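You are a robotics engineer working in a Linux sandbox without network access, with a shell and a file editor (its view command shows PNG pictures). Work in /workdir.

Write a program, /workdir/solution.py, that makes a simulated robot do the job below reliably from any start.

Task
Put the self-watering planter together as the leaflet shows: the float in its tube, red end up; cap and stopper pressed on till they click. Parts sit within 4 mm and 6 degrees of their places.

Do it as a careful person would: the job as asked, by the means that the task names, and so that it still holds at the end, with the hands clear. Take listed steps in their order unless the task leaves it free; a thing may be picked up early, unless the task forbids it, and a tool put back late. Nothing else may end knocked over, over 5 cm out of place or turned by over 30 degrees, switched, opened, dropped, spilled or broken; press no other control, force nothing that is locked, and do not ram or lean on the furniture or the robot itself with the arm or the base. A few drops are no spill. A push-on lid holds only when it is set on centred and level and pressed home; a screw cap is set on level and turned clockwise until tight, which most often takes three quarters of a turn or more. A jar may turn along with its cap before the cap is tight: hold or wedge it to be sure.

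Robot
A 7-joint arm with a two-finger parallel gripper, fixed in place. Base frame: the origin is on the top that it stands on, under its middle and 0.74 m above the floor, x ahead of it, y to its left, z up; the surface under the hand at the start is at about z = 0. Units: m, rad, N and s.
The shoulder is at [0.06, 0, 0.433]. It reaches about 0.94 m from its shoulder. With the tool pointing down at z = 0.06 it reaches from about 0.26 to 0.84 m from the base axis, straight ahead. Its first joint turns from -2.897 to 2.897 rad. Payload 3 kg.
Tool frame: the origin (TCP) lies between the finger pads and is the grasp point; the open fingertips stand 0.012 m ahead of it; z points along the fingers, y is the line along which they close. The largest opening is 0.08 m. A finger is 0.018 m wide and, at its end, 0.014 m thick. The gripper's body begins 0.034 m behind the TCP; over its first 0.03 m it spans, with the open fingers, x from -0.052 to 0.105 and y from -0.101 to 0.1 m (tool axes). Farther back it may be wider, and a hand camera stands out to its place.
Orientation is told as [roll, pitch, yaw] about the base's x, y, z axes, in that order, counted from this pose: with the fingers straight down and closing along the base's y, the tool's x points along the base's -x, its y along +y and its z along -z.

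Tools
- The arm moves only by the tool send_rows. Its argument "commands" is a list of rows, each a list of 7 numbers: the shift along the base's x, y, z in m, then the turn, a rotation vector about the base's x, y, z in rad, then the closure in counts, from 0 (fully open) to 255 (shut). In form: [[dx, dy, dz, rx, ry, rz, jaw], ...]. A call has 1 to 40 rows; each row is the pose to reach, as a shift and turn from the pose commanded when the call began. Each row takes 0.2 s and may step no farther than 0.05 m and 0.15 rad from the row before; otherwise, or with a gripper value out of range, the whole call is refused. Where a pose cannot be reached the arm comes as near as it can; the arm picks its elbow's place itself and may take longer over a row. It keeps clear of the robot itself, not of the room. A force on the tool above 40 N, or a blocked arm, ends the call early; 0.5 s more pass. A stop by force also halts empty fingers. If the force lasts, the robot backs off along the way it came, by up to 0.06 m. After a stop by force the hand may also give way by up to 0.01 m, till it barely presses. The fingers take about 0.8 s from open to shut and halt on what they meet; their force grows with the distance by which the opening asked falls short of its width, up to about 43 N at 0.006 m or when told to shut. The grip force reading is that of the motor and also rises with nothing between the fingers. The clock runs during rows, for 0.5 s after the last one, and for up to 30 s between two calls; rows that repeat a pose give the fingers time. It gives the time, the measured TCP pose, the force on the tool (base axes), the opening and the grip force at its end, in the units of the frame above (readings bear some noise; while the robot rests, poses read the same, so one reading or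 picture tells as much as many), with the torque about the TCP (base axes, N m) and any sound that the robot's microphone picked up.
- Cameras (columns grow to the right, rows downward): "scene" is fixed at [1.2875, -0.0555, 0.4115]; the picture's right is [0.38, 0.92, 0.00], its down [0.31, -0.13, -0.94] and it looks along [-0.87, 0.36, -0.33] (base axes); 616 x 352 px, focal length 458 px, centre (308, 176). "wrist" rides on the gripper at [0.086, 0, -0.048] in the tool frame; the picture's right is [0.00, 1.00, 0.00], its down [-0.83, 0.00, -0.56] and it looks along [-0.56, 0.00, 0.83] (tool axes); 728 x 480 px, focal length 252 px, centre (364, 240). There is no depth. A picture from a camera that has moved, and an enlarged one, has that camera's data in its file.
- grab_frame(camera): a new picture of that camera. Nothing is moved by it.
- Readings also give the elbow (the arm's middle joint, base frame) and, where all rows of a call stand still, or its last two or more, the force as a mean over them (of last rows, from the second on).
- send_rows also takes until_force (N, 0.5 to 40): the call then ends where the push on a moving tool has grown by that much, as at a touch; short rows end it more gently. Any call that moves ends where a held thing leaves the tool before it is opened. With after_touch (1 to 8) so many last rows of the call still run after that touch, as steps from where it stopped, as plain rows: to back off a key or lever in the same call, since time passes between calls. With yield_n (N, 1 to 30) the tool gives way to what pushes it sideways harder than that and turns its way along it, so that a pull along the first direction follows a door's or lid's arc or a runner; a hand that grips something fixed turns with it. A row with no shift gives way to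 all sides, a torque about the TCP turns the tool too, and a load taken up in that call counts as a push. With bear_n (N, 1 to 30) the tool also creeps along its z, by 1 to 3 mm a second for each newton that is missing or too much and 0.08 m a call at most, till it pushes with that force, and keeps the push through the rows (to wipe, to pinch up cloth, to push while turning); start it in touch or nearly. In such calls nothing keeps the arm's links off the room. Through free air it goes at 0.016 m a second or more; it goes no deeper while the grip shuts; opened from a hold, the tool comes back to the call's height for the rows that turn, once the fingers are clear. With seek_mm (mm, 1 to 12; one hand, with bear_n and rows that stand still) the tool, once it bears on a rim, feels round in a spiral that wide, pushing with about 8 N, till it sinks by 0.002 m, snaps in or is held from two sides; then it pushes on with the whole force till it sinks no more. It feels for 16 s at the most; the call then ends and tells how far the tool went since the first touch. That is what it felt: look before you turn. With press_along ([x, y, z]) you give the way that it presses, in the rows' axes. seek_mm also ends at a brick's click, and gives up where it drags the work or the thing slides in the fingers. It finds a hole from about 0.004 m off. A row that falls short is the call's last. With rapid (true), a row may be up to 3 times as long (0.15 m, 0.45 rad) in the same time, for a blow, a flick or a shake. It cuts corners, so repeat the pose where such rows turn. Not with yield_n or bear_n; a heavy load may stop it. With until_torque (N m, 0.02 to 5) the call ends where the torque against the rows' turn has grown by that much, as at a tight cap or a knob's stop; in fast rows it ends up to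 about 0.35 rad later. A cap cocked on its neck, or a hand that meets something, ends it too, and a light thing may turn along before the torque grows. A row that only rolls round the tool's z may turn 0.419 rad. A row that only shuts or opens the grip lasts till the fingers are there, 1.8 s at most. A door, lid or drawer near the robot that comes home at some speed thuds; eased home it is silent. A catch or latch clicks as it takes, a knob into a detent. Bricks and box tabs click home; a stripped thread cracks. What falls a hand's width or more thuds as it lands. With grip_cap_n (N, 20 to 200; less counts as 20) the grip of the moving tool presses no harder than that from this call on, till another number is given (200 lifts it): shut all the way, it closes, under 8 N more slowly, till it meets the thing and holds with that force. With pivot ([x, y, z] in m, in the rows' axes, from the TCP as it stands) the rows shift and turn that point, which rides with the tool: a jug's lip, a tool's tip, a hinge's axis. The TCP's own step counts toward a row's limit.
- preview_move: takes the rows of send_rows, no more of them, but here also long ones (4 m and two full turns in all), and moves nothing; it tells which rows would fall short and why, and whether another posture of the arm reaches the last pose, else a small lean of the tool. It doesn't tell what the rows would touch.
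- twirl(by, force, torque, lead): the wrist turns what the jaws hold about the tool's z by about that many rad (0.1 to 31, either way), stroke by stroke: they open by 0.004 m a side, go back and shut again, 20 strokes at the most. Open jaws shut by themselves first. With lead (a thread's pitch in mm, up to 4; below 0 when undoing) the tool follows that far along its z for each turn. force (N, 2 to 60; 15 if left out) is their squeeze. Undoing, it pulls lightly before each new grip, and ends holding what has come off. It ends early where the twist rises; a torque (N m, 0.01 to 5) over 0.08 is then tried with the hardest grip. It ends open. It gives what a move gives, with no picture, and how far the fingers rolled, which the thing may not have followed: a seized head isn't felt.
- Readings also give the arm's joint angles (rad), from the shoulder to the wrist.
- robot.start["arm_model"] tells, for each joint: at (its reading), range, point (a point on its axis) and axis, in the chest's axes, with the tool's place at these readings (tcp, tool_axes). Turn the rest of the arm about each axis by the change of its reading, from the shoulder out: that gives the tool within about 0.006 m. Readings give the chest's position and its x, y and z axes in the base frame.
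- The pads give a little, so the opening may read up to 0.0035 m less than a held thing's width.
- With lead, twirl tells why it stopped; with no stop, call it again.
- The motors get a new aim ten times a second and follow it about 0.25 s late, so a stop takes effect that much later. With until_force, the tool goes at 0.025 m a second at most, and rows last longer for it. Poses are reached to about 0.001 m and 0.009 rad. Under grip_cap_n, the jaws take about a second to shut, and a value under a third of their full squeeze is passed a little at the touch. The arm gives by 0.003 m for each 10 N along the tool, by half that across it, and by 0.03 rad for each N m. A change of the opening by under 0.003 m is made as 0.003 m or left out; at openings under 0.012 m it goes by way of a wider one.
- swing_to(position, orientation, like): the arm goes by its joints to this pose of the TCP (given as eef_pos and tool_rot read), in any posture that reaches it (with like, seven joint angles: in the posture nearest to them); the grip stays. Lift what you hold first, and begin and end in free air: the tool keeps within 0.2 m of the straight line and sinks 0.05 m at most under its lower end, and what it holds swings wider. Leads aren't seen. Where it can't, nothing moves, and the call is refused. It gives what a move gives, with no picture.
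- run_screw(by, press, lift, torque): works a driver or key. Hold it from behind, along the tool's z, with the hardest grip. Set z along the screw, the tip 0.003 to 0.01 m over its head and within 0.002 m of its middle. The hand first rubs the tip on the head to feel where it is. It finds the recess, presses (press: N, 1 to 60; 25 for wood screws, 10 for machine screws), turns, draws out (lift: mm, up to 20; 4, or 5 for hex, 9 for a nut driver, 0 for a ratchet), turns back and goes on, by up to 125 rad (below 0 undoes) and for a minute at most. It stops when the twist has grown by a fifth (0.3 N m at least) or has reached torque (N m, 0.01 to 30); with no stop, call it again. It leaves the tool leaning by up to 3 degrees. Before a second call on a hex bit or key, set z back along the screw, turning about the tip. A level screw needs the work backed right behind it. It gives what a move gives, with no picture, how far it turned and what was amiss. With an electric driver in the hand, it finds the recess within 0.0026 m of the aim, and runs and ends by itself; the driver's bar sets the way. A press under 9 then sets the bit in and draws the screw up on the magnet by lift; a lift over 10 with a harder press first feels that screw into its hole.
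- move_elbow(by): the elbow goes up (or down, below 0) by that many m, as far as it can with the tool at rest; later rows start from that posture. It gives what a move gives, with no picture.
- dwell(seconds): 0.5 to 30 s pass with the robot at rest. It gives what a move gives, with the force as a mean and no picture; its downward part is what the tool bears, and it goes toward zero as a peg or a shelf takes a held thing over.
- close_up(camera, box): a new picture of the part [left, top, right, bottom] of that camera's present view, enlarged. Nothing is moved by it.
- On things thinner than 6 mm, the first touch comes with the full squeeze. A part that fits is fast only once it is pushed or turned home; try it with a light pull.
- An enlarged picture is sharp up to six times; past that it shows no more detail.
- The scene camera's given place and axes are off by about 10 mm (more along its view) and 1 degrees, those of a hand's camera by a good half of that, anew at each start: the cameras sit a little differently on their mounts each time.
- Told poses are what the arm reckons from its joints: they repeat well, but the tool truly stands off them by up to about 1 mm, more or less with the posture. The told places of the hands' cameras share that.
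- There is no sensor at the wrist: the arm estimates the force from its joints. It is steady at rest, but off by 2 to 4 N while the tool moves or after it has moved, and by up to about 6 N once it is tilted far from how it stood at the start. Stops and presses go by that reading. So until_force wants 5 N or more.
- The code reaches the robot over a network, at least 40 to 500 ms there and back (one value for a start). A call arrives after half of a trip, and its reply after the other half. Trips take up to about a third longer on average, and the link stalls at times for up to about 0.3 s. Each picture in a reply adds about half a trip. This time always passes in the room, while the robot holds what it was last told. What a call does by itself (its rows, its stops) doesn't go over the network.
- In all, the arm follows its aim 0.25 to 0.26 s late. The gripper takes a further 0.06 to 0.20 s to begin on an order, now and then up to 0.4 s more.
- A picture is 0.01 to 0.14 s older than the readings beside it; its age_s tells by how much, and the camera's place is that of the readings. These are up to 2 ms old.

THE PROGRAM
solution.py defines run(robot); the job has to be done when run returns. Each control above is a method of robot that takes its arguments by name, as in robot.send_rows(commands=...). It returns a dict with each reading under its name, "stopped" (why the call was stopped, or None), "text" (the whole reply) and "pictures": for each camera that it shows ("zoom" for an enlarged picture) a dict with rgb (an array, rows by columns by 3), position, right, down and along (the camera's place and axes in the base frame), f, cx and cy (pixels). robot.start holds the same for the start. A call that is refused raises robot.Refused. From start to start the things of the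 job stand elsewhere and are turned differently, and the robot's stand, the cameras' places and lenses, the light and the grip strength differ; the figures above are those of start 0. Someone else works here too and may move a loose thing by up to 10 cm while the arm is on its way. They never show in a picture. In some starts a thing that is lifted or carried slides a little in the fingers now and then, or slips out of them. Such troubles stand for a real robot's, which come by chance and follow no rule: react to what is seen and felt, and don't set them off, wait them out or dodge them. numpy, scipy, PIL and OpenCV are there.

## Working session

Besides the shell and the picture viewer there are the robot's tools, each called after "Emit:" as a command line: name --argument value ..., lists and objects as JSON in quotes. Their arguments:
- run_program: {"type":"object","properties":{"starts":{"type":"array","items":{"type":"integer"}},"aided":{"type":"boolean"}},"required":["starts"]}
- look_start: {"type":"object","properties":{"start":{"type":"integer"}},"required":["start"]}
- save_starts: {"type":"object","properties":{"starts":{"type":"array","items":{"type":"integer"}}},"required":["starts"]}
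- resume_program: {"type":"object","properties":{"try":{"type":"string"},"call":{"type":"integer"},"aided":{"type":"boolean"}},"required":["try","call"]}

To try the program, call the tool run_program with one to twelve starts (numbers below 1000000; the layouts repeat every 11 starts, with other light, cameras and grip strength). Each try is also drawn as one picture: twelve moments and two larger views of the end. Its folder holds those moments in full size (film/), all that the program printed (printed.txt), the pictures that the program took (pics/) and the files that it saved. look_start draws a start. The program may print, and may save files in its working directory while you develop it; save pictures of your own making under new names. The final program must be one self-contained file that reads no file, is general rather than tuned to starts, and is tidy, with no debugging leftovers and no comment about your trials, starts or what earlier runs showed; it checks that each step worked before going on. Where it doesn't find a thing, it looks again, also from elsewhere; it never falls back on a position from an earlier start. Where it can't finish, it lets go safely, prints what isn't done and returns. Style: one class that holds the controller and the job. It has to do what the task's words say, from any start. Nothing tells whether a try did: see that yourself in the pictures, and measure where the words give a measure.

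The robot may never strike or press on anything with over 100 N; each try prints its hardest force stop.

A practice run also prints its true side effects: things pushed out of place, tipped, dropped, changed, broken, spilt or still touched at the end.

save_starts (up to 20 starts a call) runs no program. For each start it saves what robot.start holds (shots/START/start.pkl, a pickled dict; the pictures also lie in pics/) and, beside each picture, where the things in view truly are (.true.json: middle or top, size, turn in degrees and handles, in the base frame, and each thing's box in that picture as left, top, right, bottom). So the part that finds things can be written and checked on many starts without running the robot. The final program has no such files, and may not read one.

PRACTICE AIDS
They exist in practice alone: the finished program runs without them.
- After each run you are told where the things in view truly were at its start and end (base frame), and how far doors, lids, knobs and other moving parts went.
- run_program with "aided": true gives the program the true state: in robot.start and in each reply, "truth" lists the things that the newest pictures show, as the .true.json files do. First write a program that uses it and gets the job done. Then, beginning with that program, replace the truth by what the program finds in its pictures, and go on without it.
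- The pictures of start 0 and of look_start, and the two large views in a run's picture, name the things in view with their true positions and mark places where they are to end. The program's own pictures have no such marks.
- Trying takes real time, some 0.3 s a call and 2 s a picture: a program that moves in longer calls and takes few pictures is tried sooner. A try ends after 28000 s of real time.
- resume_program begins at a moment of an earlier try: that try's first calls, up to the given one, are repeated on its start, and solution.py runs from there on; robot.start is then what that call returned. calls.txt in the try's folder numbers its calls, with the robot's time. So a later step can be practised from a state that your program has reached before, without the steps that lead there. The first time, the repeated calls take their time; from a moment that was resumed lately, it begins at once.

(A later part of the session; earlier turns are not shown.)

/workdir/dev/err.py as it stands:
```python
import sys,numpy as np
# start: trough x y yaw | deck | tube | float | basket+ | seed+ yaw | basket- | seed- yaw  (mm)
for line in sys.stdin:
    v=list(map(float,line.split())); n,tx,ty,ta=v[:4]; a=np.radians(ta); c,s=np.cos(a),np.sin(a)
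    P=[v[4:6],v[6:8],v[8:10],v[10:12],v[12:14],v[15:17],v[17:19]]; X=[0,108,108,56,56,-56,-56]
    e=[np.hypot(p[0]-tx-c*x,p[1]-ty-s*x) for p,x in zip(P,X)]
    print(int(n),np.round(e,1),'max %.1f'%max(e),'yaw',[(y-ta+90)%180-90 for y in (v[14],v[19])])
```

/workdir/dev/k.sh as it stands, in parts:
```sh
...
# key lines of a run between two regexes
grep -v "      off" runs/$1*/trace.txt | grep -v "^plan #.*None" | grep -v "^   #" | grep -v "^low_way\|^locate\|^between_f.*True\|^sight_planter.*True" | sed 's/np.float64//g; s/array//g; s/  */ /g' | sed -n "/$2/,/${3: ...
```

Emit:
run_program --starts '[320,321,322,323,324,325,326,327,328,329,330]'

```text
start 320: the program ran to its end; ended at 540 s after 207 calls; force stops 0; side effects: none; picture: runs/086_start320/film.png
truly, at the start (base frame, m): planter trough middle [0.312, 0.268, 0.035], turned 1.0 degrees; planter deck middle [0.007, 0.296, 0.012], turned 24.0 degrees; gauge tube middle [0.545, 0.235, 0.061], turned 0.0 degrees; gauge float middle [0.605, 0.235, 0.053], turned 0.0 degrees; net basket middle [0.535, 0.315, 0.032], turned 0.0 degrees; seedling plug middle [0.675, 0.315, 0.056], turned 0.0 degrees; net basket middle [0.607, 0.315, 0.032], turned 0.0 degrees; seedling plug middle [0.738, 0.315, 0.056], turned 0.0 degrees; filler stopper middle [0.735, 0.235, 0.021], turned 0.0 degrees; gauge cap middle [0.67, 0.235, 0.016], turned 0.0 degrees; planter leaflet middle [0.023, 0.537, 0.133], turned 4.0 degrees; yellow t-shirt middle [0.426, 0.508, 0.032], its own corners (two of the hem, then the upper outer ends) [[0.43, 0.429, 0.001], [0.422, 0.501, 0.001], [0.524, 0.557, 0.001], [0.349, 0.453, 0.001]], the middle of its top edge [0.448, 0.592, 0.005], 20% lying open
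truly, at the end (base frame, m): planter trough middle [0.312, 0.268, 0.035], turned 1.0 degrees; planter deck middle [0.314, 0.269, 0.07], turned 1.0 degrees; gauge tube middle [0.422, 0.271, 0.062], turned 2.0 degrees; gauge float middle [0.424, 0.271, 0.058], turned 0.0 degrees; net basket middle [0.369, 0.27, 0.051], turned -89.0 degrees; seedling plug middle [0.37, 0.269, 0.079], turned 1.0 degrees; net basket middle [0.257, 0.268, 0.051], turned 16.0 degrees; seedling plug middle [0.257, 0.269, 0.079], turned -178.0 degrees; filler stopper middle [0.314, 0.269, 0.084], turned 1.0 degrees; gauge cap middle [0.422, 0.271, 0.111], turned 1.0 degrees; yellow t-shirt middle [0.426, 0.508, 0.032], its own corners (two of the hem, then the upper outer ends) [[0.43, 0.429, 0.001], [0.422, 0.501, 0.001], [0.524, 0.557, 0.001], [0.349, 0.453, 0.001]], the middle of its top edge [0.448, 0.592, 0.005], 20% lying open; seedling board middle [0.635, 0.28, 0.018], turned 0.0 degrees

start 321: the program ran to its end; ended at 613 s after 268 calls; force stops 0; side effects: none; picture: runs/086_start321/film.png
truly, at the start (base frame, m): planter trough middle [0.423, 0.297, 0.035], turned -3.0 degrees; planter deck middle [0.12, 0.291, 0.012], turned -18.0 degrees; gauge tube middle [0.645, 0.235, 0.061], turned 0.0 degrees; gauge float middle [0.705, 0.235, 0.053], turned 0.0 degrees; net basket middle [0.635, 0.315, 0.032], turned 0.0 degrees; seedling plug middle [0.775, 0.315, 0.056], turned 0.0 degrees; net basket middle [0.707, 0.315, 0.032], turned 0.0 degrees; seedling plug middle [0.838, 0.315, 0.056], turned 0.0 degrees; filler stopper middle [0.835, 0.235, 0.021], turned 0.0 degrees; gauge cap middle [0.77, 0.235, 0.016], turned 0.0 degrees; planter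 leaflet middle [0.165, 0.531, 0.133], turned 6.0 degrees; yellow t-shirt middle [0.526, 0.508, 0.032], its own corners (two of the hem, then the upper outer ends) [[0.531, 0.429, 0.001], [0.522, 0.501, 0.001], [0.624, 0.557, 0.001], [0.449, 0.453, 0.001]], the middle of its top edge [0.548, 0.592, 0.005], 20% lying open
truly, at the end (base frame, m): planter trough middle [0.423, 0.297, 0.035], turned -3.0 degrees; planter deck middle [0.424, 0.296, 0.07], turned -3.0 degrees; gauge tube middle [0.532, 0.29, 0.062], turned -4.0 degrees; gauge float middle [0.532, 0.291, 0.058], turned -4.0 degrees; net basket middle [0.48, 0.292, 0.051], turned -10.0 degrees; seedling plug middle [0.48, 0.293, 0.079], turned -2.0 degrees; net basket middle [0.368, 0.298, 0.051], turned 4.0 degrees; seedling plug middle [0.369, 0.298, 0.079], turned -4.0 degrees; filler stopper middle [0.424, 0.296, 0.084], turned 20.0 degrees; gauge cap middle [0.532, 0.29, 0.111], turned 18.0 degrees; yellow t-shirt middle [0.526, 0.508, 0.032], its own corners (two of the hem, then the upper outer ends) [[0.531, 0.429, 0.001], [0.522, 0.501, 0.001], [0.624, 0.557, 0.001], [0.449, 0.453, 0.001]], the middle of its top edge [0.548, 0.592, 0.005], 20% lying open; seedling board middle [0.735, 0.28, 0.018], turned 0.0 degrees; planter leaflet middle [0.165, 0.531, 0.133], turned 6.0 degrees

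start 322: the program ran to its end; ended at 633 s after 250 calls; force stops 0; side effects: none; picture: runs/086_start322/film.png
truly, at the start (base frame, m): planter trough middle [0.427, 0.294, 0.035], turned 4.0 degrees; planter deck middle [0.112, 0.265, 0.012], turned -18.0 degrees; gauge tube middle [0.645, 0.235, 0.061], turned 0.0 degrees; gauge float middle [0.705, 0.235, 0.053], turned 0.0 degrees; net basket middle [0.635, 0.315, 0.032], turned 0.0 degrees; seedling plug middle [0.775, 0.315, 0.056], turned 0.0 degrees; net basket middle [0.707, 0.315, 0.032], turned 0.0 degrees; seedling plug middle [0.838, 0.315, 0.056], turned 0.0 degrees; filler stopper middle [0.835, 0.235, 0.021], turned 0.0 degrees; gauge cap middle [0.77, 0.235, 0.016], turned 0.0 degrees; planter leaflet middle [0.195, 0.527, 0.133], turned -2.0 degrees; yellow t-shirt middle [0.526, 0.508, 0.032], its own corners (two of the hem, then the upper outer ends) [[0.53, 0.429, 0.001], [0.522, 0.501, 0.001], [0.624, 0.557, 0.001], [0.449, 0.453, 0.001]], the middle of its top edge [0.548, 0.592, 0.005], 20% lying open
truly, at the end (base frame, m): planter trough middle [0.427, 0.294, 0.035], turned 4.0 degrees; planter deck middle [0.428, 0.294, 0.07], turned 4.0 degrees; gauge tube middle [0.536, 0.301, 0.062], turned -3.0 degrees; gauge float middle [0.535, 0.301, 0.058], turned 5.0 degrees; net basket middle [0.483, 0.298, 0.051], turned 11.0 degrees; seedling plug middle [0.483, 0.297, 0.079], turned 5.0 degrees; net basket middle [0.371, 0.291, 0.051], turned 25.0 degrees; seedling plug middle [0.372, 0.29, 0.079], turned 4.0 degrees; filler stopper middle [0.428, 0.294, 0.084], turned -11.0 degrees; gauge cap middle [0.536, 0.301, 0.111], turned 5.0 degrees; yellow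 t-shirt middle [0.526, 0.508, 0.032], its own corners (two of the hem, then the upper outer ends) [[0.53, 0.429, 0.001], [0.522, 0.501, 0.001], [0.624, 0.557, 0.001], [0.449, 0.453, 0.001]], the middle of its top edge [0.548, 0.592, 0.005], 20% lying open; seedling board middle [0.735, 0.28, 0.018], turned 0.0 degrees; planter leaflet middle [0.195, 0.527, 0.133], turned -2.0 degrees

start 323: the program ran to its end; ended at 532 s after 229 calls; force stops 0; side effects: none; picture: runs/086_start323/film.png
truly, at the start (base frame, m): planter trough middle [0.403, 0.262, 0.035], turned 11.0 degrees; planter deck middle [0.079, 0.27, 0.012], turned 14.0 degrees; gauge tube middle [0.645, 0.235, 0.061], turned 0.0 degrees; gauge float middle [0.705, 0.235, 0.053], turned 0.0 degrees; net basket middle [0.635, 0.315, 0.032], turned 0.0 degrees; seedling plug middle [0.775, 0.315, 0.056], turned 0.0 degrees; net basket middle [0.707, 0.315, 0.032], turned 0.0 degrees; seedling plug middle [0.838, 0.315, 0.056], turned 0.0 degrees; filler stopper middle [0.835, 0.235, 0.021], turned 0.0 degrees; gauge cap middle [0.77, 0.235, 0.016], turned 0.0 degrees; seedling board middle [0.735, 0.28, 0.018], turned 0.0 degrees; yellow t-shirt middle [0.526, 0.508, 0.032], its own corners (two of the hem, then the upper outer ends) [[0.531, 0.429, 0.001], [0.522, 0.501, 0.001], [0.624, 0.557, 0.001], [0.449, 0.453, 0.001]], the middle of its top edge [0.548, 0.592, 0.005], 20% lying open
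truly, at the end (base frame, m): planter trough middle [0.403, 0.262, 0.035], turned 11.0 degrees; planter deck middle [0.404, 0.262, 0.07], turned 11.0 degrees; gauge tube middle [0.51, 0.281, 0.062], turned 3.0 degrees; gauge float middle [0.51, 0.281, 0.058], turned 4.0 degrees; net basket middle [0.459, 0.272, 0.051], turned 18.0 degrees; seedling plug middle [0.459, 0.27, 0.079], turned 11.0 degrees; net basket middle [0.349, 0.251, 0.051], turned 26.0 degrees; seedling plug middle [0.349, 0.251, 0.079], turned 10.0 degrees; filler stopper middle [0.404, 0.262, 0.084], turned -4.0 degrees; gauge cap middle [0.51, 0.281, 0.111], turned 4.0 degrees; yellow t-shirt middle [0.526, 0.508, 0.032], its own corners (two of the hem, then the upper outer ends) [[0.531, 0.429, 0.001], [0.522, 0.501, 0.001], [0.624, 0.557, 0.001], [0.449, 0.453, 0.001]], the middle of its top edge [0.548, 0.592, 0.005], 20% lying open; seedling board middle [0.735, 0.28, 0.018], turned 0.0 degrees

start 324: the program ran to its end; ended at 555 s after 215 calls; force stops 0; side effects: none; picture: runs/086_start324/film.png
truly, at the start (base frame, m): planter trough middle [0.408, 0.297, 0.035], turned 3.0 degrees; planter deck middle [0.098, 0.261, 0.012], turned 16.0 degrees; gauge tube middle [0.645, 0.235, 0.061], turned 0.0 degrees; gauge float middle [0.705, 0.235, 0.053], turned 0.0 degrees; net basket middle [0.635, 0.315, 0.032], turned 0.0 degrees; seedling plug middle [0.775, 0.315, 0.056], turned 0.0 degrees; net basket middle [0.707, 0.315, 0.032], turned 0.0 degrees; seedling plug middle [0.838, 0.315, 0.056], turned 0.0 degrees; filler stopper middle [0.835, 0.235, 0.021], turned 0.0 degrees; gauge cap middle [0.77, 0.235, 0.016], turned 0.0 degrees; seedling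 board middle [0.735, 0.28, 0.018], turned 0.0 degrees; yellow t-shirt middle [0.526, 0.508, 0.032], its own corners (two of the hem, then the upper outer ends) [[0.531, 0.429, 0.001], [0.522, 0.501, 0.001], [0.624, 0.557, 0.001], [0.449, 0.453, 0.001]], the middle of its top edge [0.548, 0.592, 0.005], 20% lying open
truly, at the end (base frame, m): planter trough middle [0.408, 0.297, 0.035], turned 3.0 degrees; planter deck middle [0.409, 0.296, 0.07], turned 3.0 degrees; gauge tube middle [0.518, 0.303, 0.062], turned -4.0 degrees; gauge float middle [0.517, 0.304, 0.058], turned 4.0 degrees; net basket middle [0.464, 0.3, 0.051], turned 11.0 degrees; seedling plug middle [0.465, 0.299, 0.079], turned 4.0 degrees; net basket middle [0.353, 0.292, 0.051], turned 18.0 degrees; seedling plug middle [0.353, 0.293, 0.079], turned 4.0 degrees; filler stopper middle [0.409, 0.296, 0.084], turned -11.0 degrees; gauge cap middle [0.518, 0.303, 0.111], turned 4.0 degrees; yellow t-shirt middle [0.526, 0.508, 0.032], its own corners (two of the hem, then the upper outer ends) [[0.531, 0.429, 0.001], [0.522, 0.501, 0.001], [0.624, 0.557, 0.001], [0.449, 0.453, 0.001]], the middle of its top edge [0.548, 0.592, 0.005], 20% lying open; seedling board middle [0.735, 0.28, 0.018], turned 0.0 degrees; planter leaflet middle [0.139, 0.53, 0.133], turned 9.0 degrees

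start 325: the program ran to its end; ended at 540 s after 211 calls; force stops 0; side effects: none; picture: runs/086_start325/film.png
truly, at the start (base frame, m): planter trough middle [0.305, 0.3, 0.035], turned -11.0 degrees; planter deck middle [0.012, 0.276, 0.012], turned 16.0 degrees; gauge tube middle [0.544, 0.23, 0.061], turned 0.0 degrees; gauge float middle [0.604, 0.23, 0.053], turned 0.0 degrees; net basket middle [0.533, 0.309, 0.032], turned 0.0 degrees; seedling plug middle [0.673, 0.31, 0.056], turned 0.0 degrees; net basket middle [0.605, 0.31, 0.032], turned 0.0 degrees; seedling plug middle [0.736, 0.31, 0.056], turned 0.0 degrees; filler stopper middle [0.734, 0.23, 0.021], turned 0.0 degrees; gauge cap middle [0.669, 0.23, 0.016], turned 0.0 degrees; seedling board middle [0.633, 0.275, 0.018], turned 0.0 degrees
truly, at the end (base frame, m): planter trough middle [0.305, 0.3, 0.035], turned -11.0 degrees; planter deck middle [0.306, 0.3, 0.07], turned -12.0 degrees; gauge tube middle [0.411, 0.278, 0.062], turned 2.0 degrees; gauge float middle [0.411, 0.277, 0.058], turned 3.0 degrees; net basket middle [0.361, 0.289, 0.051], turned -4.0 degrees; seedling plug middle [0.361, 0.289, 0.079], turned -12.0 degrees; net basket middle [0.251, 0.31, 0.051], turned 11.0 degrees; seedling plug middle [0.25, 0.31, 0.079], turned -10.0 degrees; filler stopper middle [0.306, 0.3, 0.084], turned -4.0 degrees; gauge cap middle [0.411, 0.278, 0.111], turned -4.0 degrees; planter leaflet middle [0.041, 0.533, 0.133], turned 3.0 degrees; yellow t-shirt middle [0.426, 0.508, 0.032], its own corners (two of the hem, then the upper outer ends) [[0.43, 0.429, 0.001], [0.422, 0.501, 0.001], [0.524, 0.557, 0.001], [0.349, 0.453, 0.001]], the middle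 of its top edge [0.448, 0.592, 0.005], 20% lying open

start 326: the program ran to its end; ended at 639 s after 263 calls; force stops 0; side effects: none; picture: runs/086_start326/film.png
truly, at the start (base frame, m): planter trough middle [0.305, 0.265, 0.035], turned -13.0 degrees; planter deck middle [0.007, 0.274, 0.012], turned 7.0 degrees; gauge tube middle [0.545, 0.235, 0.061], turned 0.0 degrees; gauge float middle [0.605, 0.235, 0.053], turned 0.0 degrees; net basket middle [0.535, 0.315, 0.032], turned 0.0 degrees; seedling plug middle [0.675, 0.315, 0.056], turned 0.0 degrees; net basket middle [0.607, 0.315, 0.032], turned 0.0 degrees; seedling plug middle [0.738, 0.315, 0.056], turned 0.0 degrees; filler stopper middle [0.735, 0.235, 0.021], turned 0.0 degrees; gauge cap middle [0.67, 0.235, 0.016], turned 0.0 degrees
truly, at the end (base frame, m): planter trough middle [0.305, 0.265, 0.035], turned -13.0 degrees; planter deck middle [0.304, 0.265, 0.07], turned -13.0 degrees; gauge tube middle [0.409, 0.24, 0.062], turned 3.0 degrees; gauge float middle [0.409, 0.24, 0.058], turned 0.0 degrees; net basket middle [0.357, 0.251, 0.051], turned 77.0 degrees; seedling plug middle [0.356, 0.252, 0.079], turned -13.0 degrees; net basket middle [0.249, 0.277, 0.051], turned -12.0 degrees; seedling plug middle [0.248, 0.277, 0.079], turned -14.0 degrees; filler stopper middle [0.304, 0.265, 0.084], turned -6.0 degrees; gauge cap middle [0.409, 0.24, 0.111], turned 2.0 degrees; yellow t-shirt middle [0.426, 0.508, 0.032], its own corners (two of the hem, then the upper outer ends) [[0.43, 0.429, 0.001], [0.422, 0.501, 0.001], [0.524, 0.557, 0.001], [0.349, 0.453, 0.001]], the middle of its top edge [0.448, 0.592, 0.005], 20% lying open; planter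 leaflet middle [-0.015, 0.529, 0.133], turned -7.0 degrees

start 327: the program ran to its end; ended at 743 s after 245 calls; force stops 0; side effects: none; picture: runs/086_start327/film.png
truly, at the start (base frame, m): planter trough middle [0.016, 0.448, 0.035], turned 28.0 degrees; planter deck middle [-0.226, 0.197, 0.012], turned 66.0 degrees; gauge tube middle [0.219, 0.552, 0.061], turned 45.0 degrees; gauge float middle [0.262, 0.594, 0.053], turned 45.0 degrees; net basket middle [0.156, 0.601, 0.032], turned 45.0 degrees; seedling plug middle [0.255, 0.7, 0.056], turned 45.0 degrees; net basket middle [0.206, 0.652, 0.032], turned 45.0 degrees; seedling plug middle [0.299, 0.745, 0.056], turned 45.0 degrees; filler stopper middle [0.354, 0.686, 0.021], turned 45.0 degrees; gauge cap middle [0.308, 0.64, 0.016], turned 45.0 degrees; yellow t-shirt middle [-0.058, 0.66, 0.032], its own corners (two of the hem, then the upper outer ends) [[0.001, 0.608, 0.001], [-0.056, 0.652, 0.001], [-0.024, 0.765, 0.001], [-0.074, 0.567, 0.001]], the middle of its top edge [-0.102, 0.735, 0.005], 20% lying open; seedling board middle [0.251, 0.647, 0.018], turned 45.0 degrees
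truly, at the end (base frame, m): planter trough middle [0.016, 0.448, 0.035], turned 28.0 degrees; planter deck middle [0.016, 0.45, 0.07], turned 27.0 degrees; gauge tube middle [0.111, 0.499, 0.062], turned 39.0 degrees; gauge float middle [0.11, 0.498, 0.058], turned 39.0 degrees; net basket middle [0.067, 0.476, 0.051], turned 117.0 degrees; seedling plug middle [0.066, 0.476, 0.079], turned 29.0 degrees; net basket middle [-0.033, 0.424, 0.051], turned 50.0 degrees; seedling plug middle [-0.033, 0.423, 0.079], turned 28.0 degrees; filler stopper middle [0.016, 0.45, 0.084], turned 35.0 degrees; gauge cap middle [0.111, 0.499, 0.111], turned 38.0 degrees; yellow t-shirt middle [-0.058, 0.66, 0.032], its own corners (two of the hem, then the upper outer ends) [[0.001, 0.608, 0.001], [-0.056, 0.652, 0.001], [-0.024, 0.765, 0.001], [-0.074, 0.567, 0.001]], the middle of its top edge [-0.102, 0.735, 0.005], 20% lying open; seedling board middle [0.251, 0.647, 0.018], turned 45.0 degrees

start 328: the program ran to its end; ended at 587 s after 248 calls; force stops 0; side effects: none; picture: runs/086_start328/film.png
truly, at the start (base frame, m): planter trough middle [0.408, 0.263, 0.035], turned 8.0 degrees; planter deck middle [0.068, 0.274, 0.012], turned -8.0 degrees; gauge tube middle [0.645, 0.235, 0.061], turned 0.0 degrees; gauge float middle [0.705, 0.235, 0.053], turned 0.0 degrees; net basket middle [0.635, 0.315, 0.032], turned 0.0 degrees; seedling plug middle [0.775, 0.315, 0.056], turned 0.0 degrees; net basket middle [0.707, 0.315, 0.032], turned 0.0 degrees; seedling plug middle [0.838, 0.315, 0.056], turned 0.0 degrees; filler stopper middle [0.835, 0.235, 0.021], turned 0.0 degrees; gauge cap middle [0.77, 0.235, 0.016], turned 0.0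 degrees
truly, at the end (base frame, m): planter trough middle [0.408, 0.263, 0.035], turned 8.0 degrees; planter deck middle [0.409, 0.264, 0.07], turned 8.0 degrees; gauge tube middle [0.515, 0.28, 0.062], turned 0.0 degrees; gauge float middle [0.515, 0.28, 0.058], turned -15.0 degrees; net basket middle [0.464, 0.271, 0.051], turned 16.0 degrees; seedling plug middle [0.464, 0.27, 0.079], turned 9.0 degrees; net basket middle [0.354, 0.255, 0.051], turned 23.0 degrees; seedling plug middle [0.353, 0.254, 0.079], turned 10.0 degrees; filler stopper middle [0.409, 0.264, 0.084], turned 1.0 degrees; gauge cap middle [0.515, 0.28, 0.111], turned 2.0 degrees; yellow t-shirt middle [0.526, 0.508, 0.032], its own corners (two of the hem, then the upper outer ends) [[0.53, 0.429, 0.001], [0.522, 0.501, 0.001], [0.624, 0.557, 0.001], [0.449, 0.453, 0.001]], the middle of its top edge [0.548, 0.592, 0.005], 20% lying open; seedling board middle [0.735, 0.28, 0.018], turned 0.0 degrees

start 329: the program ran to its end; ended at 1059 s after 436 calls; force stops 0; side effects: none; picture: runs/086_start329/film.png
truly, at the start (base frame, m): planter trough middle [0.428, 0.263, 0.035], turned -5.0 degrees; planter deck middle [0.08, 0.261, 0.012], turned 7.0 degrees; gauge tube middle [0.645, 0.235, 0.061], turned 0.0 degrees; gauge float middle [0.705, 0.235, 0.053], turned 0.0 degrees; net basket middle [0.635, 0.315, 0.032], turned 0.0 degrees; seedling plug middle [0.775, 0.315, 0.056], turned 0.0 degrees; net basket middle [0.707, 0.315, 0.032], turned 0.0 degrees; seedling plug middle [0.838, 0.315, 0.056], turned 0.0 degrees; filler stopper middle [0.835, 0.235, 0.021], turned 0.0 degrees; gauge cap middle [0.77, 0.235, 0.016], turned 0.0 degrees
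truly, at the end (base frame, m): planter trough middle [0.428, 0.263, 0.035], turned -5.0 degrees; planter deck middle [0.428, 0.263, 0.07], turned -5.0 degrees; gauge tube middle [0.535, 0.254, 0.062], turned 2.0 degrees; gauge float middle [0.534, 0.254, 0.058], turned 2.0 degrees; net basket middle [0.485, 0.258, 0.051], turned -42.0 degrees; seedling plug middle [0.484, 0.258, 0.079], turned -6.0 degrees; net basket middle [0.372, 0.268, 0.051], turned 73.0 degrees; seedling plug middle [0.372, 0.268, 0.079], turned -4.0 degrees; filler stopper middle [0.428, 0.263, 0.084], turned 18.0 degrees; gauge cap middle [0.535, 0.254, 0.111], turned -80.0 degrees; yellow t-shirt middle [0.526, 0.508, 0.032], its own corners (two of the hem, then the upper outer ends) [[0.531, 0.429, 0.001], [0.522, 0.501, 0.001], [0.624, 0.557, 0.001], [0.449, 0.453, 0.001]], the middle of its top edge [0.548, 0.592, 0.005], 20% lying open; planter leaflet middle [0.171, 0.529, 0.133], turned -2.0 degrees; seedling board middle [0.735, 0.28, 0.018], turned 0.0 degrees

start 330: the program ran to its end; ended at 681 s after 244 calls; force stops 0; side effects: none; picture: runs/086_start330/film.png
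truly, at the start (base frame, m): planter trough middle [0.444, 0.282, 0.035], turned 2.0 degrees; planter deck middle [0.131, 0.299, 0.012], turned 24.0 degrees; gauge tube middle [0.645, 0.235, 0.061], turned 0.0 degrees; gauge float middle [0.705, 0.235, 0.053], turned 0.0 degrees; net basket middle [0.635, 0.315, 0.032], turned 0.0 degrees; seedling plug middle [0.775, 0.315, 0.056], turned 0.0 degrees; net basket middle [0.707, 0.315, 0.032], turned 0.0 degrees; seedling plug middle [0.838, 0.315, 0.056], turned 0.0 degrees; filler stopper middle [0.835, 0.235, 0.021], turned 0.0 degrees; gauge cap middle [0.77, 0.235, 0.016], turned 0.0 degrees; seedling board middle [0.735, 0.28, 0.018], turned 0.0 degrees; yellow t-shirt middle [0.526, 0.508, 0.032], its own corners (two of the hem, then the upper outer ends) [[0.531, 0.429, 0.001], [0.522, 0.501, 0.001], [0.624, 0.557, 0.001], [0.449, 0.453, 0.001]], the middle of its top edge [0.548, 0.592, 0.005], 20% lying open
truly, at the end (base frame, m): planter trough middle [0.444, 0.282, 0.035], turned 2.0 degrees; planter deck middle [0.444, 0.281, 0.07], turned 2.0 degrees; gauge tube middle [0.552, 0.285, 0.062], turned 2.0 degrees; gauge float middle [0.552, 0.286, 0.058], turned 2.0 degrees; net basket middle [0.5, 0.284, 0.051], turned -28.0 degrees; seedling plug middle [0.501, 0.284, 0.079], turned 2.0 degrees; net basket middle [0.387, 0.28, 0.051], turned -19.0 degrees; seedling plug middle [0.386, 0.279, 0.079], turned 2.0 degrees; filler stopper middle [0.444, 0.281, 0.084], turned -11.0 degrees; gauge cap middle [0.552, 0.285, 0.111], turned 9.0 degrees; yellow t-shirt middle [0.526, 0.508, 0.032], its own corners (two of the hem, then the upper outer ends) [[0.531, 0.429, 0.001], [0.522, 0.501, 0.001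], [0.624, 0.557, 0.001], [0.449, 0.453, 0.001]], the middle of its top edge [0.548, 0.592, 0.005], 20% lying open; seedling board middle [0.735, 0.28, 0.018], turned 0.0 degrees
```

```bash
cd /workdir; cp solution.py dev/final_086.py; rm -rf src_086; cp -r src src_086; for d in runs/086*; do echo "$d: $(cat $d/printed.txt)"; done; python3 dev/err.py <<'E'
320 312 268 1 314 269 422 271 424 271 369 270 370 269 1 257 268 257 269 -178
321 423 297 -3 424 296 532 290 532 291 480 292 480 293 -2 368 298 369 298 -4
322 427 294 4 428 294 536 301 535 301 483 298 483 297 5 371 291 372 290 4
323 403 262 11 404 262 510 281 510 281 459 272 459 270 11 349 251 349 251 10
324 408 297 3 409 296 518 303 517 304 464 300 465 299 4 353 292 353 293 4
325 305 300 -11 306 300 411 278 411 277 361 289 361 289 -12 251 310 250 310 -10
326 305 265 -13 304 265 409 240 409 240 357 251 356 252 -13 249 277 248 277 -14
327 16 448 28 16 450 111 499 110 498 67 476 66 476 29 -33 424 -33 423 28
328 408 263 8 409 264 515 280 515 280 464 271 464 270 9 354 255 353 254 10
329 428 263 -5 428 263 535 254 534 254 485 258 484 258 -6 372 268 372 268 -4
330 444 282 2 444 281 552 285 552 286 500 284 501 284 2 387 280 386 279 2
E
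grep -c "left the" runs/086*/calls.txt; head -3 runs/086_start329/calls.txt | cut -c1-300
```

```text
runs/086_start320: 
runs/086_start321: 
runs/086_start322: 
runs/086_start323: 
runs/086_start324: 
runs/086_start325: 
runs/086_start326: 
runs/086_start327: 
runs/086_start328: 
runs/086_start329: 
runs/086_start330: 
320 [2.2 2.3 4.2 1.4 2.  1.4 2.2] max 4.2 yaw [0.0, 1.0]
321 [1.4 1.8 1.2 2.3 1.5 2.1 2.7] max 2.7 yaw [1.0, -1.0]
322 [1.  1.4 0.6 0.2 0.9 0.9 0.9] max 1.4 yaw [1.0, 0.0]
323 [1.  1.9 1.9 1.2 2.9 1.  1. ] max 2.9 yaw [0.0, -1.0]
324 [1.4 2.2 1.8 0.1 1.4 2.3 1.4] max 2.3 yaw [1.0, 1.0]
325 [1.  1.4 2.4 1.1 1.1 1.2 0.7] max 2.4 yaw [-1.0, 1.0]
326 [1.  1.4 1.4 2.9 3.6 1.6 2.5] max 3.6 yaw [0.0, -1.0]
327 [2.  0.5 1.5 2.3 1.8 2.3 1.4] max 2.3 yaw [1.0, 0.0]
328 [1.4 2.  2.  0.6 1.  1.5 1.3] max 2.0 yaw [1.0, 2.0]
329 [0.  0.7 1.6 1.2 0.2 0.2 0.2] max 1.6 yaw [-1.0, 1.0]
330 [1.  0.8 0.2 0.1 1.  1.  2.3] max 2.3 yaw [0.0, 0.0]
runs/086_start320/calls.txt:0
runs/086_start321/calls.txt:0
runs/086_start322/calls.txt:0
runs/086_start323/calls.txt:0
runs/086_start324/calls.txt:0
runs/086_start325/calls.txt:0
runs/086_start326/calls.txt:0
runs/086_start327/calls.txt:0
runs/086_start328/calls.txt:0
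runs/086_start329/calls.txt:0
runs/086_start330/calls.txt:0
1 0.8 s send_rows
2 1.0 s grab_frame
3 2.9 s preview_move
```

View /workdir/runs/086_start320/film.png

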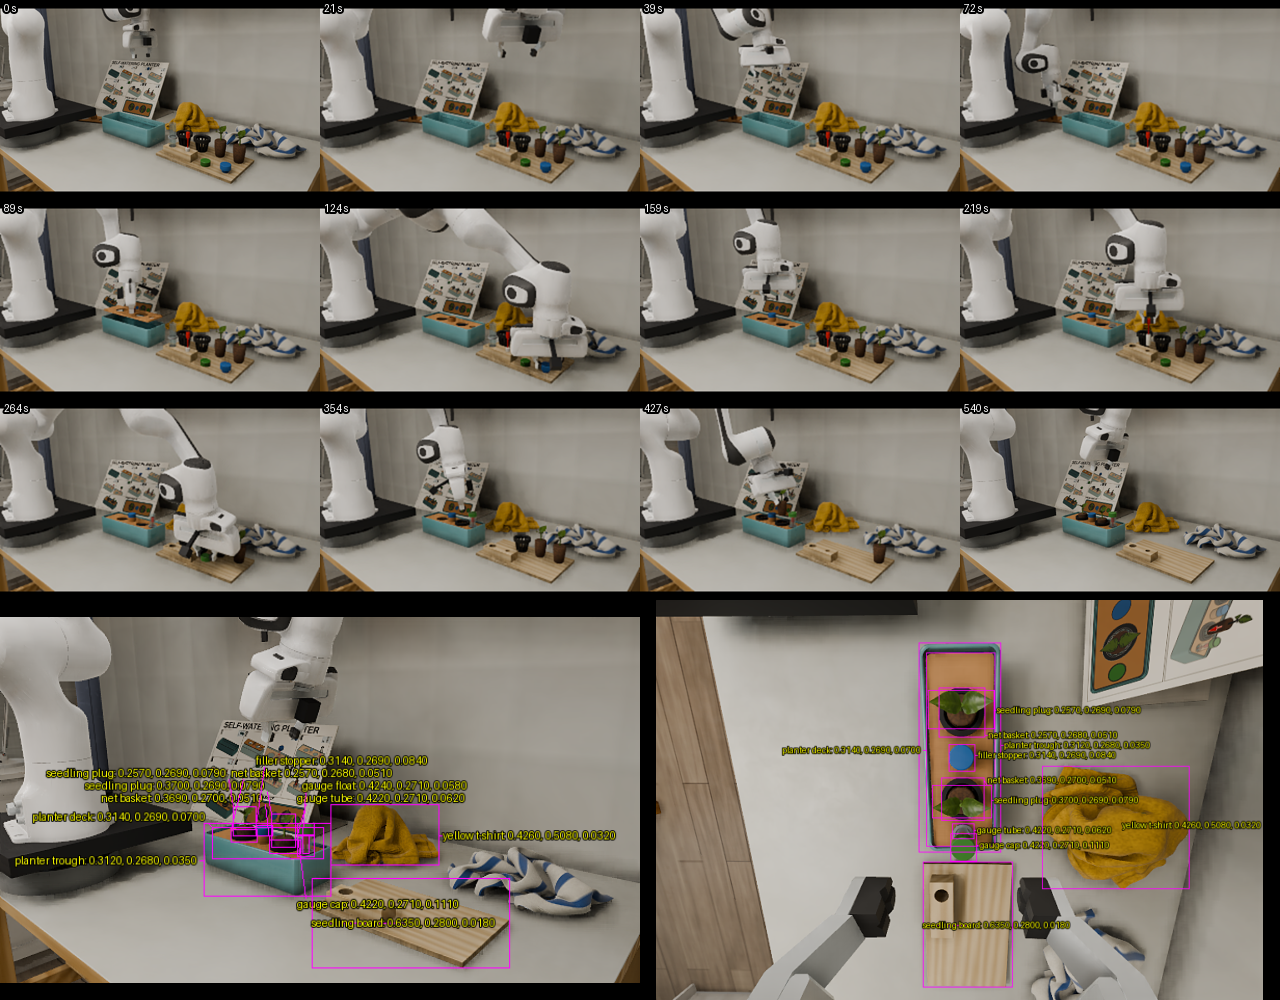

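```bash
cd /workdir/dev; cat t41b.py; python3 t41b.py 077; python3 t41b.py 078; grep -h "^nudge" ../runs/07[78]*/trace.txt | grep "tube@" | sed 's/np.float64//g; s/array//g; s/  */ /g' | cut -c1-140
```

```text
from lib import *
rows=[]
for run in sys.argv[1:]:
  for d in sorted(glob.glob(f'/workdir/runs/{run}*')):
    L=pickle.load(open(d+'/log.pkl','rb')); T=L[-1]['truth']
    try:
        tr=[t for t in T if t['name']=='planter trough'][0]; P=upright(*tr['centre'][:2],0,np.radians(tr['yaw'])); s=d[-8:]
        cap=[t for t in T if t['name']=='gauge cap'][0]
    except IndexError: continue
    if local(P,cap['centre'])[0]<0: P=P@upright(0,0,0,np.pi)
    row={}
    for t in T:
        k=NAMES.get(t['name'])
        if k in (DECK,STOPPER,TUBE,FLOAT,CAP,BASKET,SEEDLING):
            c=local(P,t['centre']); x={'tube':.108,'float':.108,'cap':.108,'deck':0,'stopper':0}.get(k.name,.056*np.sign(c[0]))
            row[k.name[:3]+('' if k not in (BASKET,SEEDLING) else '+' if x>0 else '-')]=(c[:2]-[x,0])*1e3
    keys=['dec','tub','flo','bas+','see+','bas-','see-']
    if all(k in row for k in keys) and max(norm(v) for v in row.values())<10:
        rows.append([row[k] for k in keys]); print(s,'yaw',tr['yaw'],' '.join('%s(%4.1f %4.1f)'%(k,*row[k]) for k in keys))
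rows=np.array(rows); print(rows.mean(0).round(1).tolist()); print(rows.std(0).round(1).tolist())
start296 yaw -5.0 dec( 2.0  0.2) tub( 2.3  1.6) flo( 2.5 -0.4) bas+( 1.1  1.0) see+( 2.2  0.1) bas-( 1.8  0.3) see-( 1.9 -0.7)
start297 yaw 2.0 dec(-1.0  0.0) tub( 0.1  0.2) flo( 1.1  0.2) bas+( 0.0  0.0) see+( 1.0  0.0) bas-(-1.0  1.0) see-(-0.0 -0.0)
start298 yaw 1.0 dec(-0.0 -1.0) tub( 0.0  1.1) flo(-1.0  1.1) bas+( 0.0  0.0) see+(-1.0  0.0) bas-(-0.0 -0.0) see-(-0.0 -1.0)
start299 yaw -3.0 dec( 1.0  0.1) tub( 0.2 -1.3) flo( 0.3 -2.3) bas+( 1.1 -0.0) see+( 1.1 -1.0) bas-( 0.9  0.1) see-(-0.1  0.1)
start300 yaw 4.0 dec( 0.1  1.0) tub( 1.2 -0.6) flo( 2.2 -1.7) bas+( 0.2  1.1) see+(-0.8  1.2) bas-(-0.0  1.9) see-(-0.1  0.9)
start301 yaw 11.0 dec(-1.0  0.2) tub(-0.1 -0.6) flo( 1.0  0.2) bas+( 0.1  0.3) see+(-0.1 -0.7) bas-(-0.3 -1.3) see-(-0.3 -1.3)
[[0.2, 0.1], [0.6, 0.1], [1.0, -0.5], [0.4, 0.4], [0.4, -0.1], [0.2, 0.3], [0.2, -0.3]]
[[1.1, 0.6], [0.9, 1.0], [1.1, 1.2], [0.5, 0.5], [1.1, 0.7], [0.9, 1.0], [0.7, 0.7]]
start302 yaw 3.0 dec( 0.0  0.0) tub( 0.2  1.3) flo(-0.8  0.4) bas+(-0.9  1.1) see+( 0.1  0.1) bas-(-1.1 -1.0) see-(-0.2 -2.1)
start303 yaw -11.0 dec( 1.2 -0.8) tub( 1.4 -2.2) flo( 3.4 -1.8) bas+( 1.3 -1.1) see+( 2.1  0.1) bas-( 0.1 -0.7) see-(-0.1  0.3)
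start304 yaw -13.0 dec( 1.2 -0.7) tub( 0.9 -0.5) flo( 1.9 -0.3) bas+( 0.7 -1.3) see+(-1.4 -0.7) bas-( 0.7 -0.5) see-( 0.7 -0.5)
start305 yaw 28.0 dec( 0.9 -0.5) tub( 0.7 -2.3) flo( 1.1 -1.4) bas+( 1.2 -1.0) see+( 0.4 -0.5) bas-( 0.5  0.0) see-( 0.5  0.0)
start306 yaw 8.0 dec( 1.1  0.9) tub( 0.2  1.0) flo( 1.2  0.8) bas+( 1.7  1.0) see+( 1.6 -0.0) bas-( 1.6  0.6) see-( 1.4 -0.4)
start307 yaw -5.0 dec(-1.1  0.9) tub( 0.3  1.4) flo(-1.7  1.3) bas+( 0.0  1.9) see+( 0.1  0.9) bas-(-1.3  1.0) see-(-1.2  0.0)
start308 yaw 2.0 dec(-0.0 -1.0) tub( 1.0 -0.8) flo( 2.0 -0.8) bas+( 0.0 -1.0) see+( 0.0 -1.0) bas-(-0.0 -0.0) see-(-0.1 -1.0)
start309 yaw 1.0 dec( 1.0 -0.0) tub( 0.0  1.1) flo( 1.0  0.1) bas+( 1.0  0.0) see+( 2.0 -0.0) bas-(-0.0 -1.0) see-( 1.0 -1.0)
start310 yaw -3.0 dec( 1.0  0.1) tub( 0.2 -0.3) flo( 0.2 -0.3) bas+( 2.1  0.0) see+( 2.1  0.0) bas-( 1.9  0.2) see-( 0.9  0.1)
start311 yaw 4.0 dec( 0.0  0.0) tub( 0.1 -2.5) flo(-0.8 -1.5) bas+( 0.0 -1.9) see+(-0.1 -2.9) bas-(-0.1  0.9) see-( 1.9  0.8)
start312 yaw 11.0 dec( 0.0  0.0) tub( 0.9 -0.8) flo( 0.9 -0.8) bas+(-0.1 -0.7) see+( 0.1  0.3) bas-(-1.1 -0.1) see-( 0.3  1.7)
start313 yaw 3.0 dec(-0.1 -1.0) tub( 1.2  0.3) flo( 1.1 -0.7) bas+(-0.9  0.1) see+(-0.9  1.1) bas-(-0.2 -2.1) see-(-1.1 -1.0)
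[[0.4, -0.2], [0.6, -0.4], [0.8, -0.4], [0.5, -0.2], [0.5, -0.2], [0.1, -0.2], [0.3, -0.3]]
[[0.7, 0.6], [0.5, 1.4], [1.3, 0.9], [0.9, 1.1], [1.1, 1.0], [1.0, 0.8], [0.9, 0.9]]
nudge #263 14.4s (True, ([-0.001, -0.002, 0. , 0. , 0. , 0. ]), 'tube@[0.53 0.291 0.062] err[-2.8 -2.4 0.1] tilt0.0/0')
nudge #215 18.1s (True, ([ 0. , -0.002, 0. , 0. , 0. , 0. ]), 'tube@[0.515 0.302 0.062] err[-0.7 -1.8 0.3] tilt0.0/0')
nudge #210 17.0s (True, ([-0.002, 0.001, 0. , 0. , 0. , 0. ]), 'tube@[0.41 0.24 0.062] err[-2.4 -0.3 0.3] tilt0.0/0')
nudge #230 15.3s (True, ([-0.002, -0.001, 0. , 0. , 0. , 0. ]), 'tube@[0.113 0.497 0.062] err[-0.3 -1.3 0.4] tilt0.0/0')
nudge #303 13.9s (True, ([-0.001, -0.001, 0. , 0. , 0. , 0. ]), 'tube@[0.515 0.277 0.062] err[-0.5 -1.7 -0.3] tilt0.0/0')
nudge #206 16.4s (True, ([ 0.001, -0.002, 0. , 0. , 0. , 0. ]), 'tube@[0.534 0.255 0.062] err[ 0.3 -0.7 -0.4] tilt0.0/0')
nudge #377 14.4s (True, ([-0.002, 0.001, 0. , 0. , 0. , 0. ]), 'tube@[0.531 0.291 0.061] err[-2.2 0.8 -0.6] tilt0.0/0')
nudge #227 16.8s (True, ([-0.001, -0.002, 0. , 0. , 0. , 0. ]), 'tube@[0.535 0.299 0.062] err[-0.5 -2.7 0.1] tilt0.0/0')
nudge #311 14.9s (True, ([ 0.001, -0.002, 0. , 0. , 0. , 0. ]), 'tube@[0.509 0.281 0.062] err[ 0.4 -1.9 -0.2] tilt0.0/0')
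```

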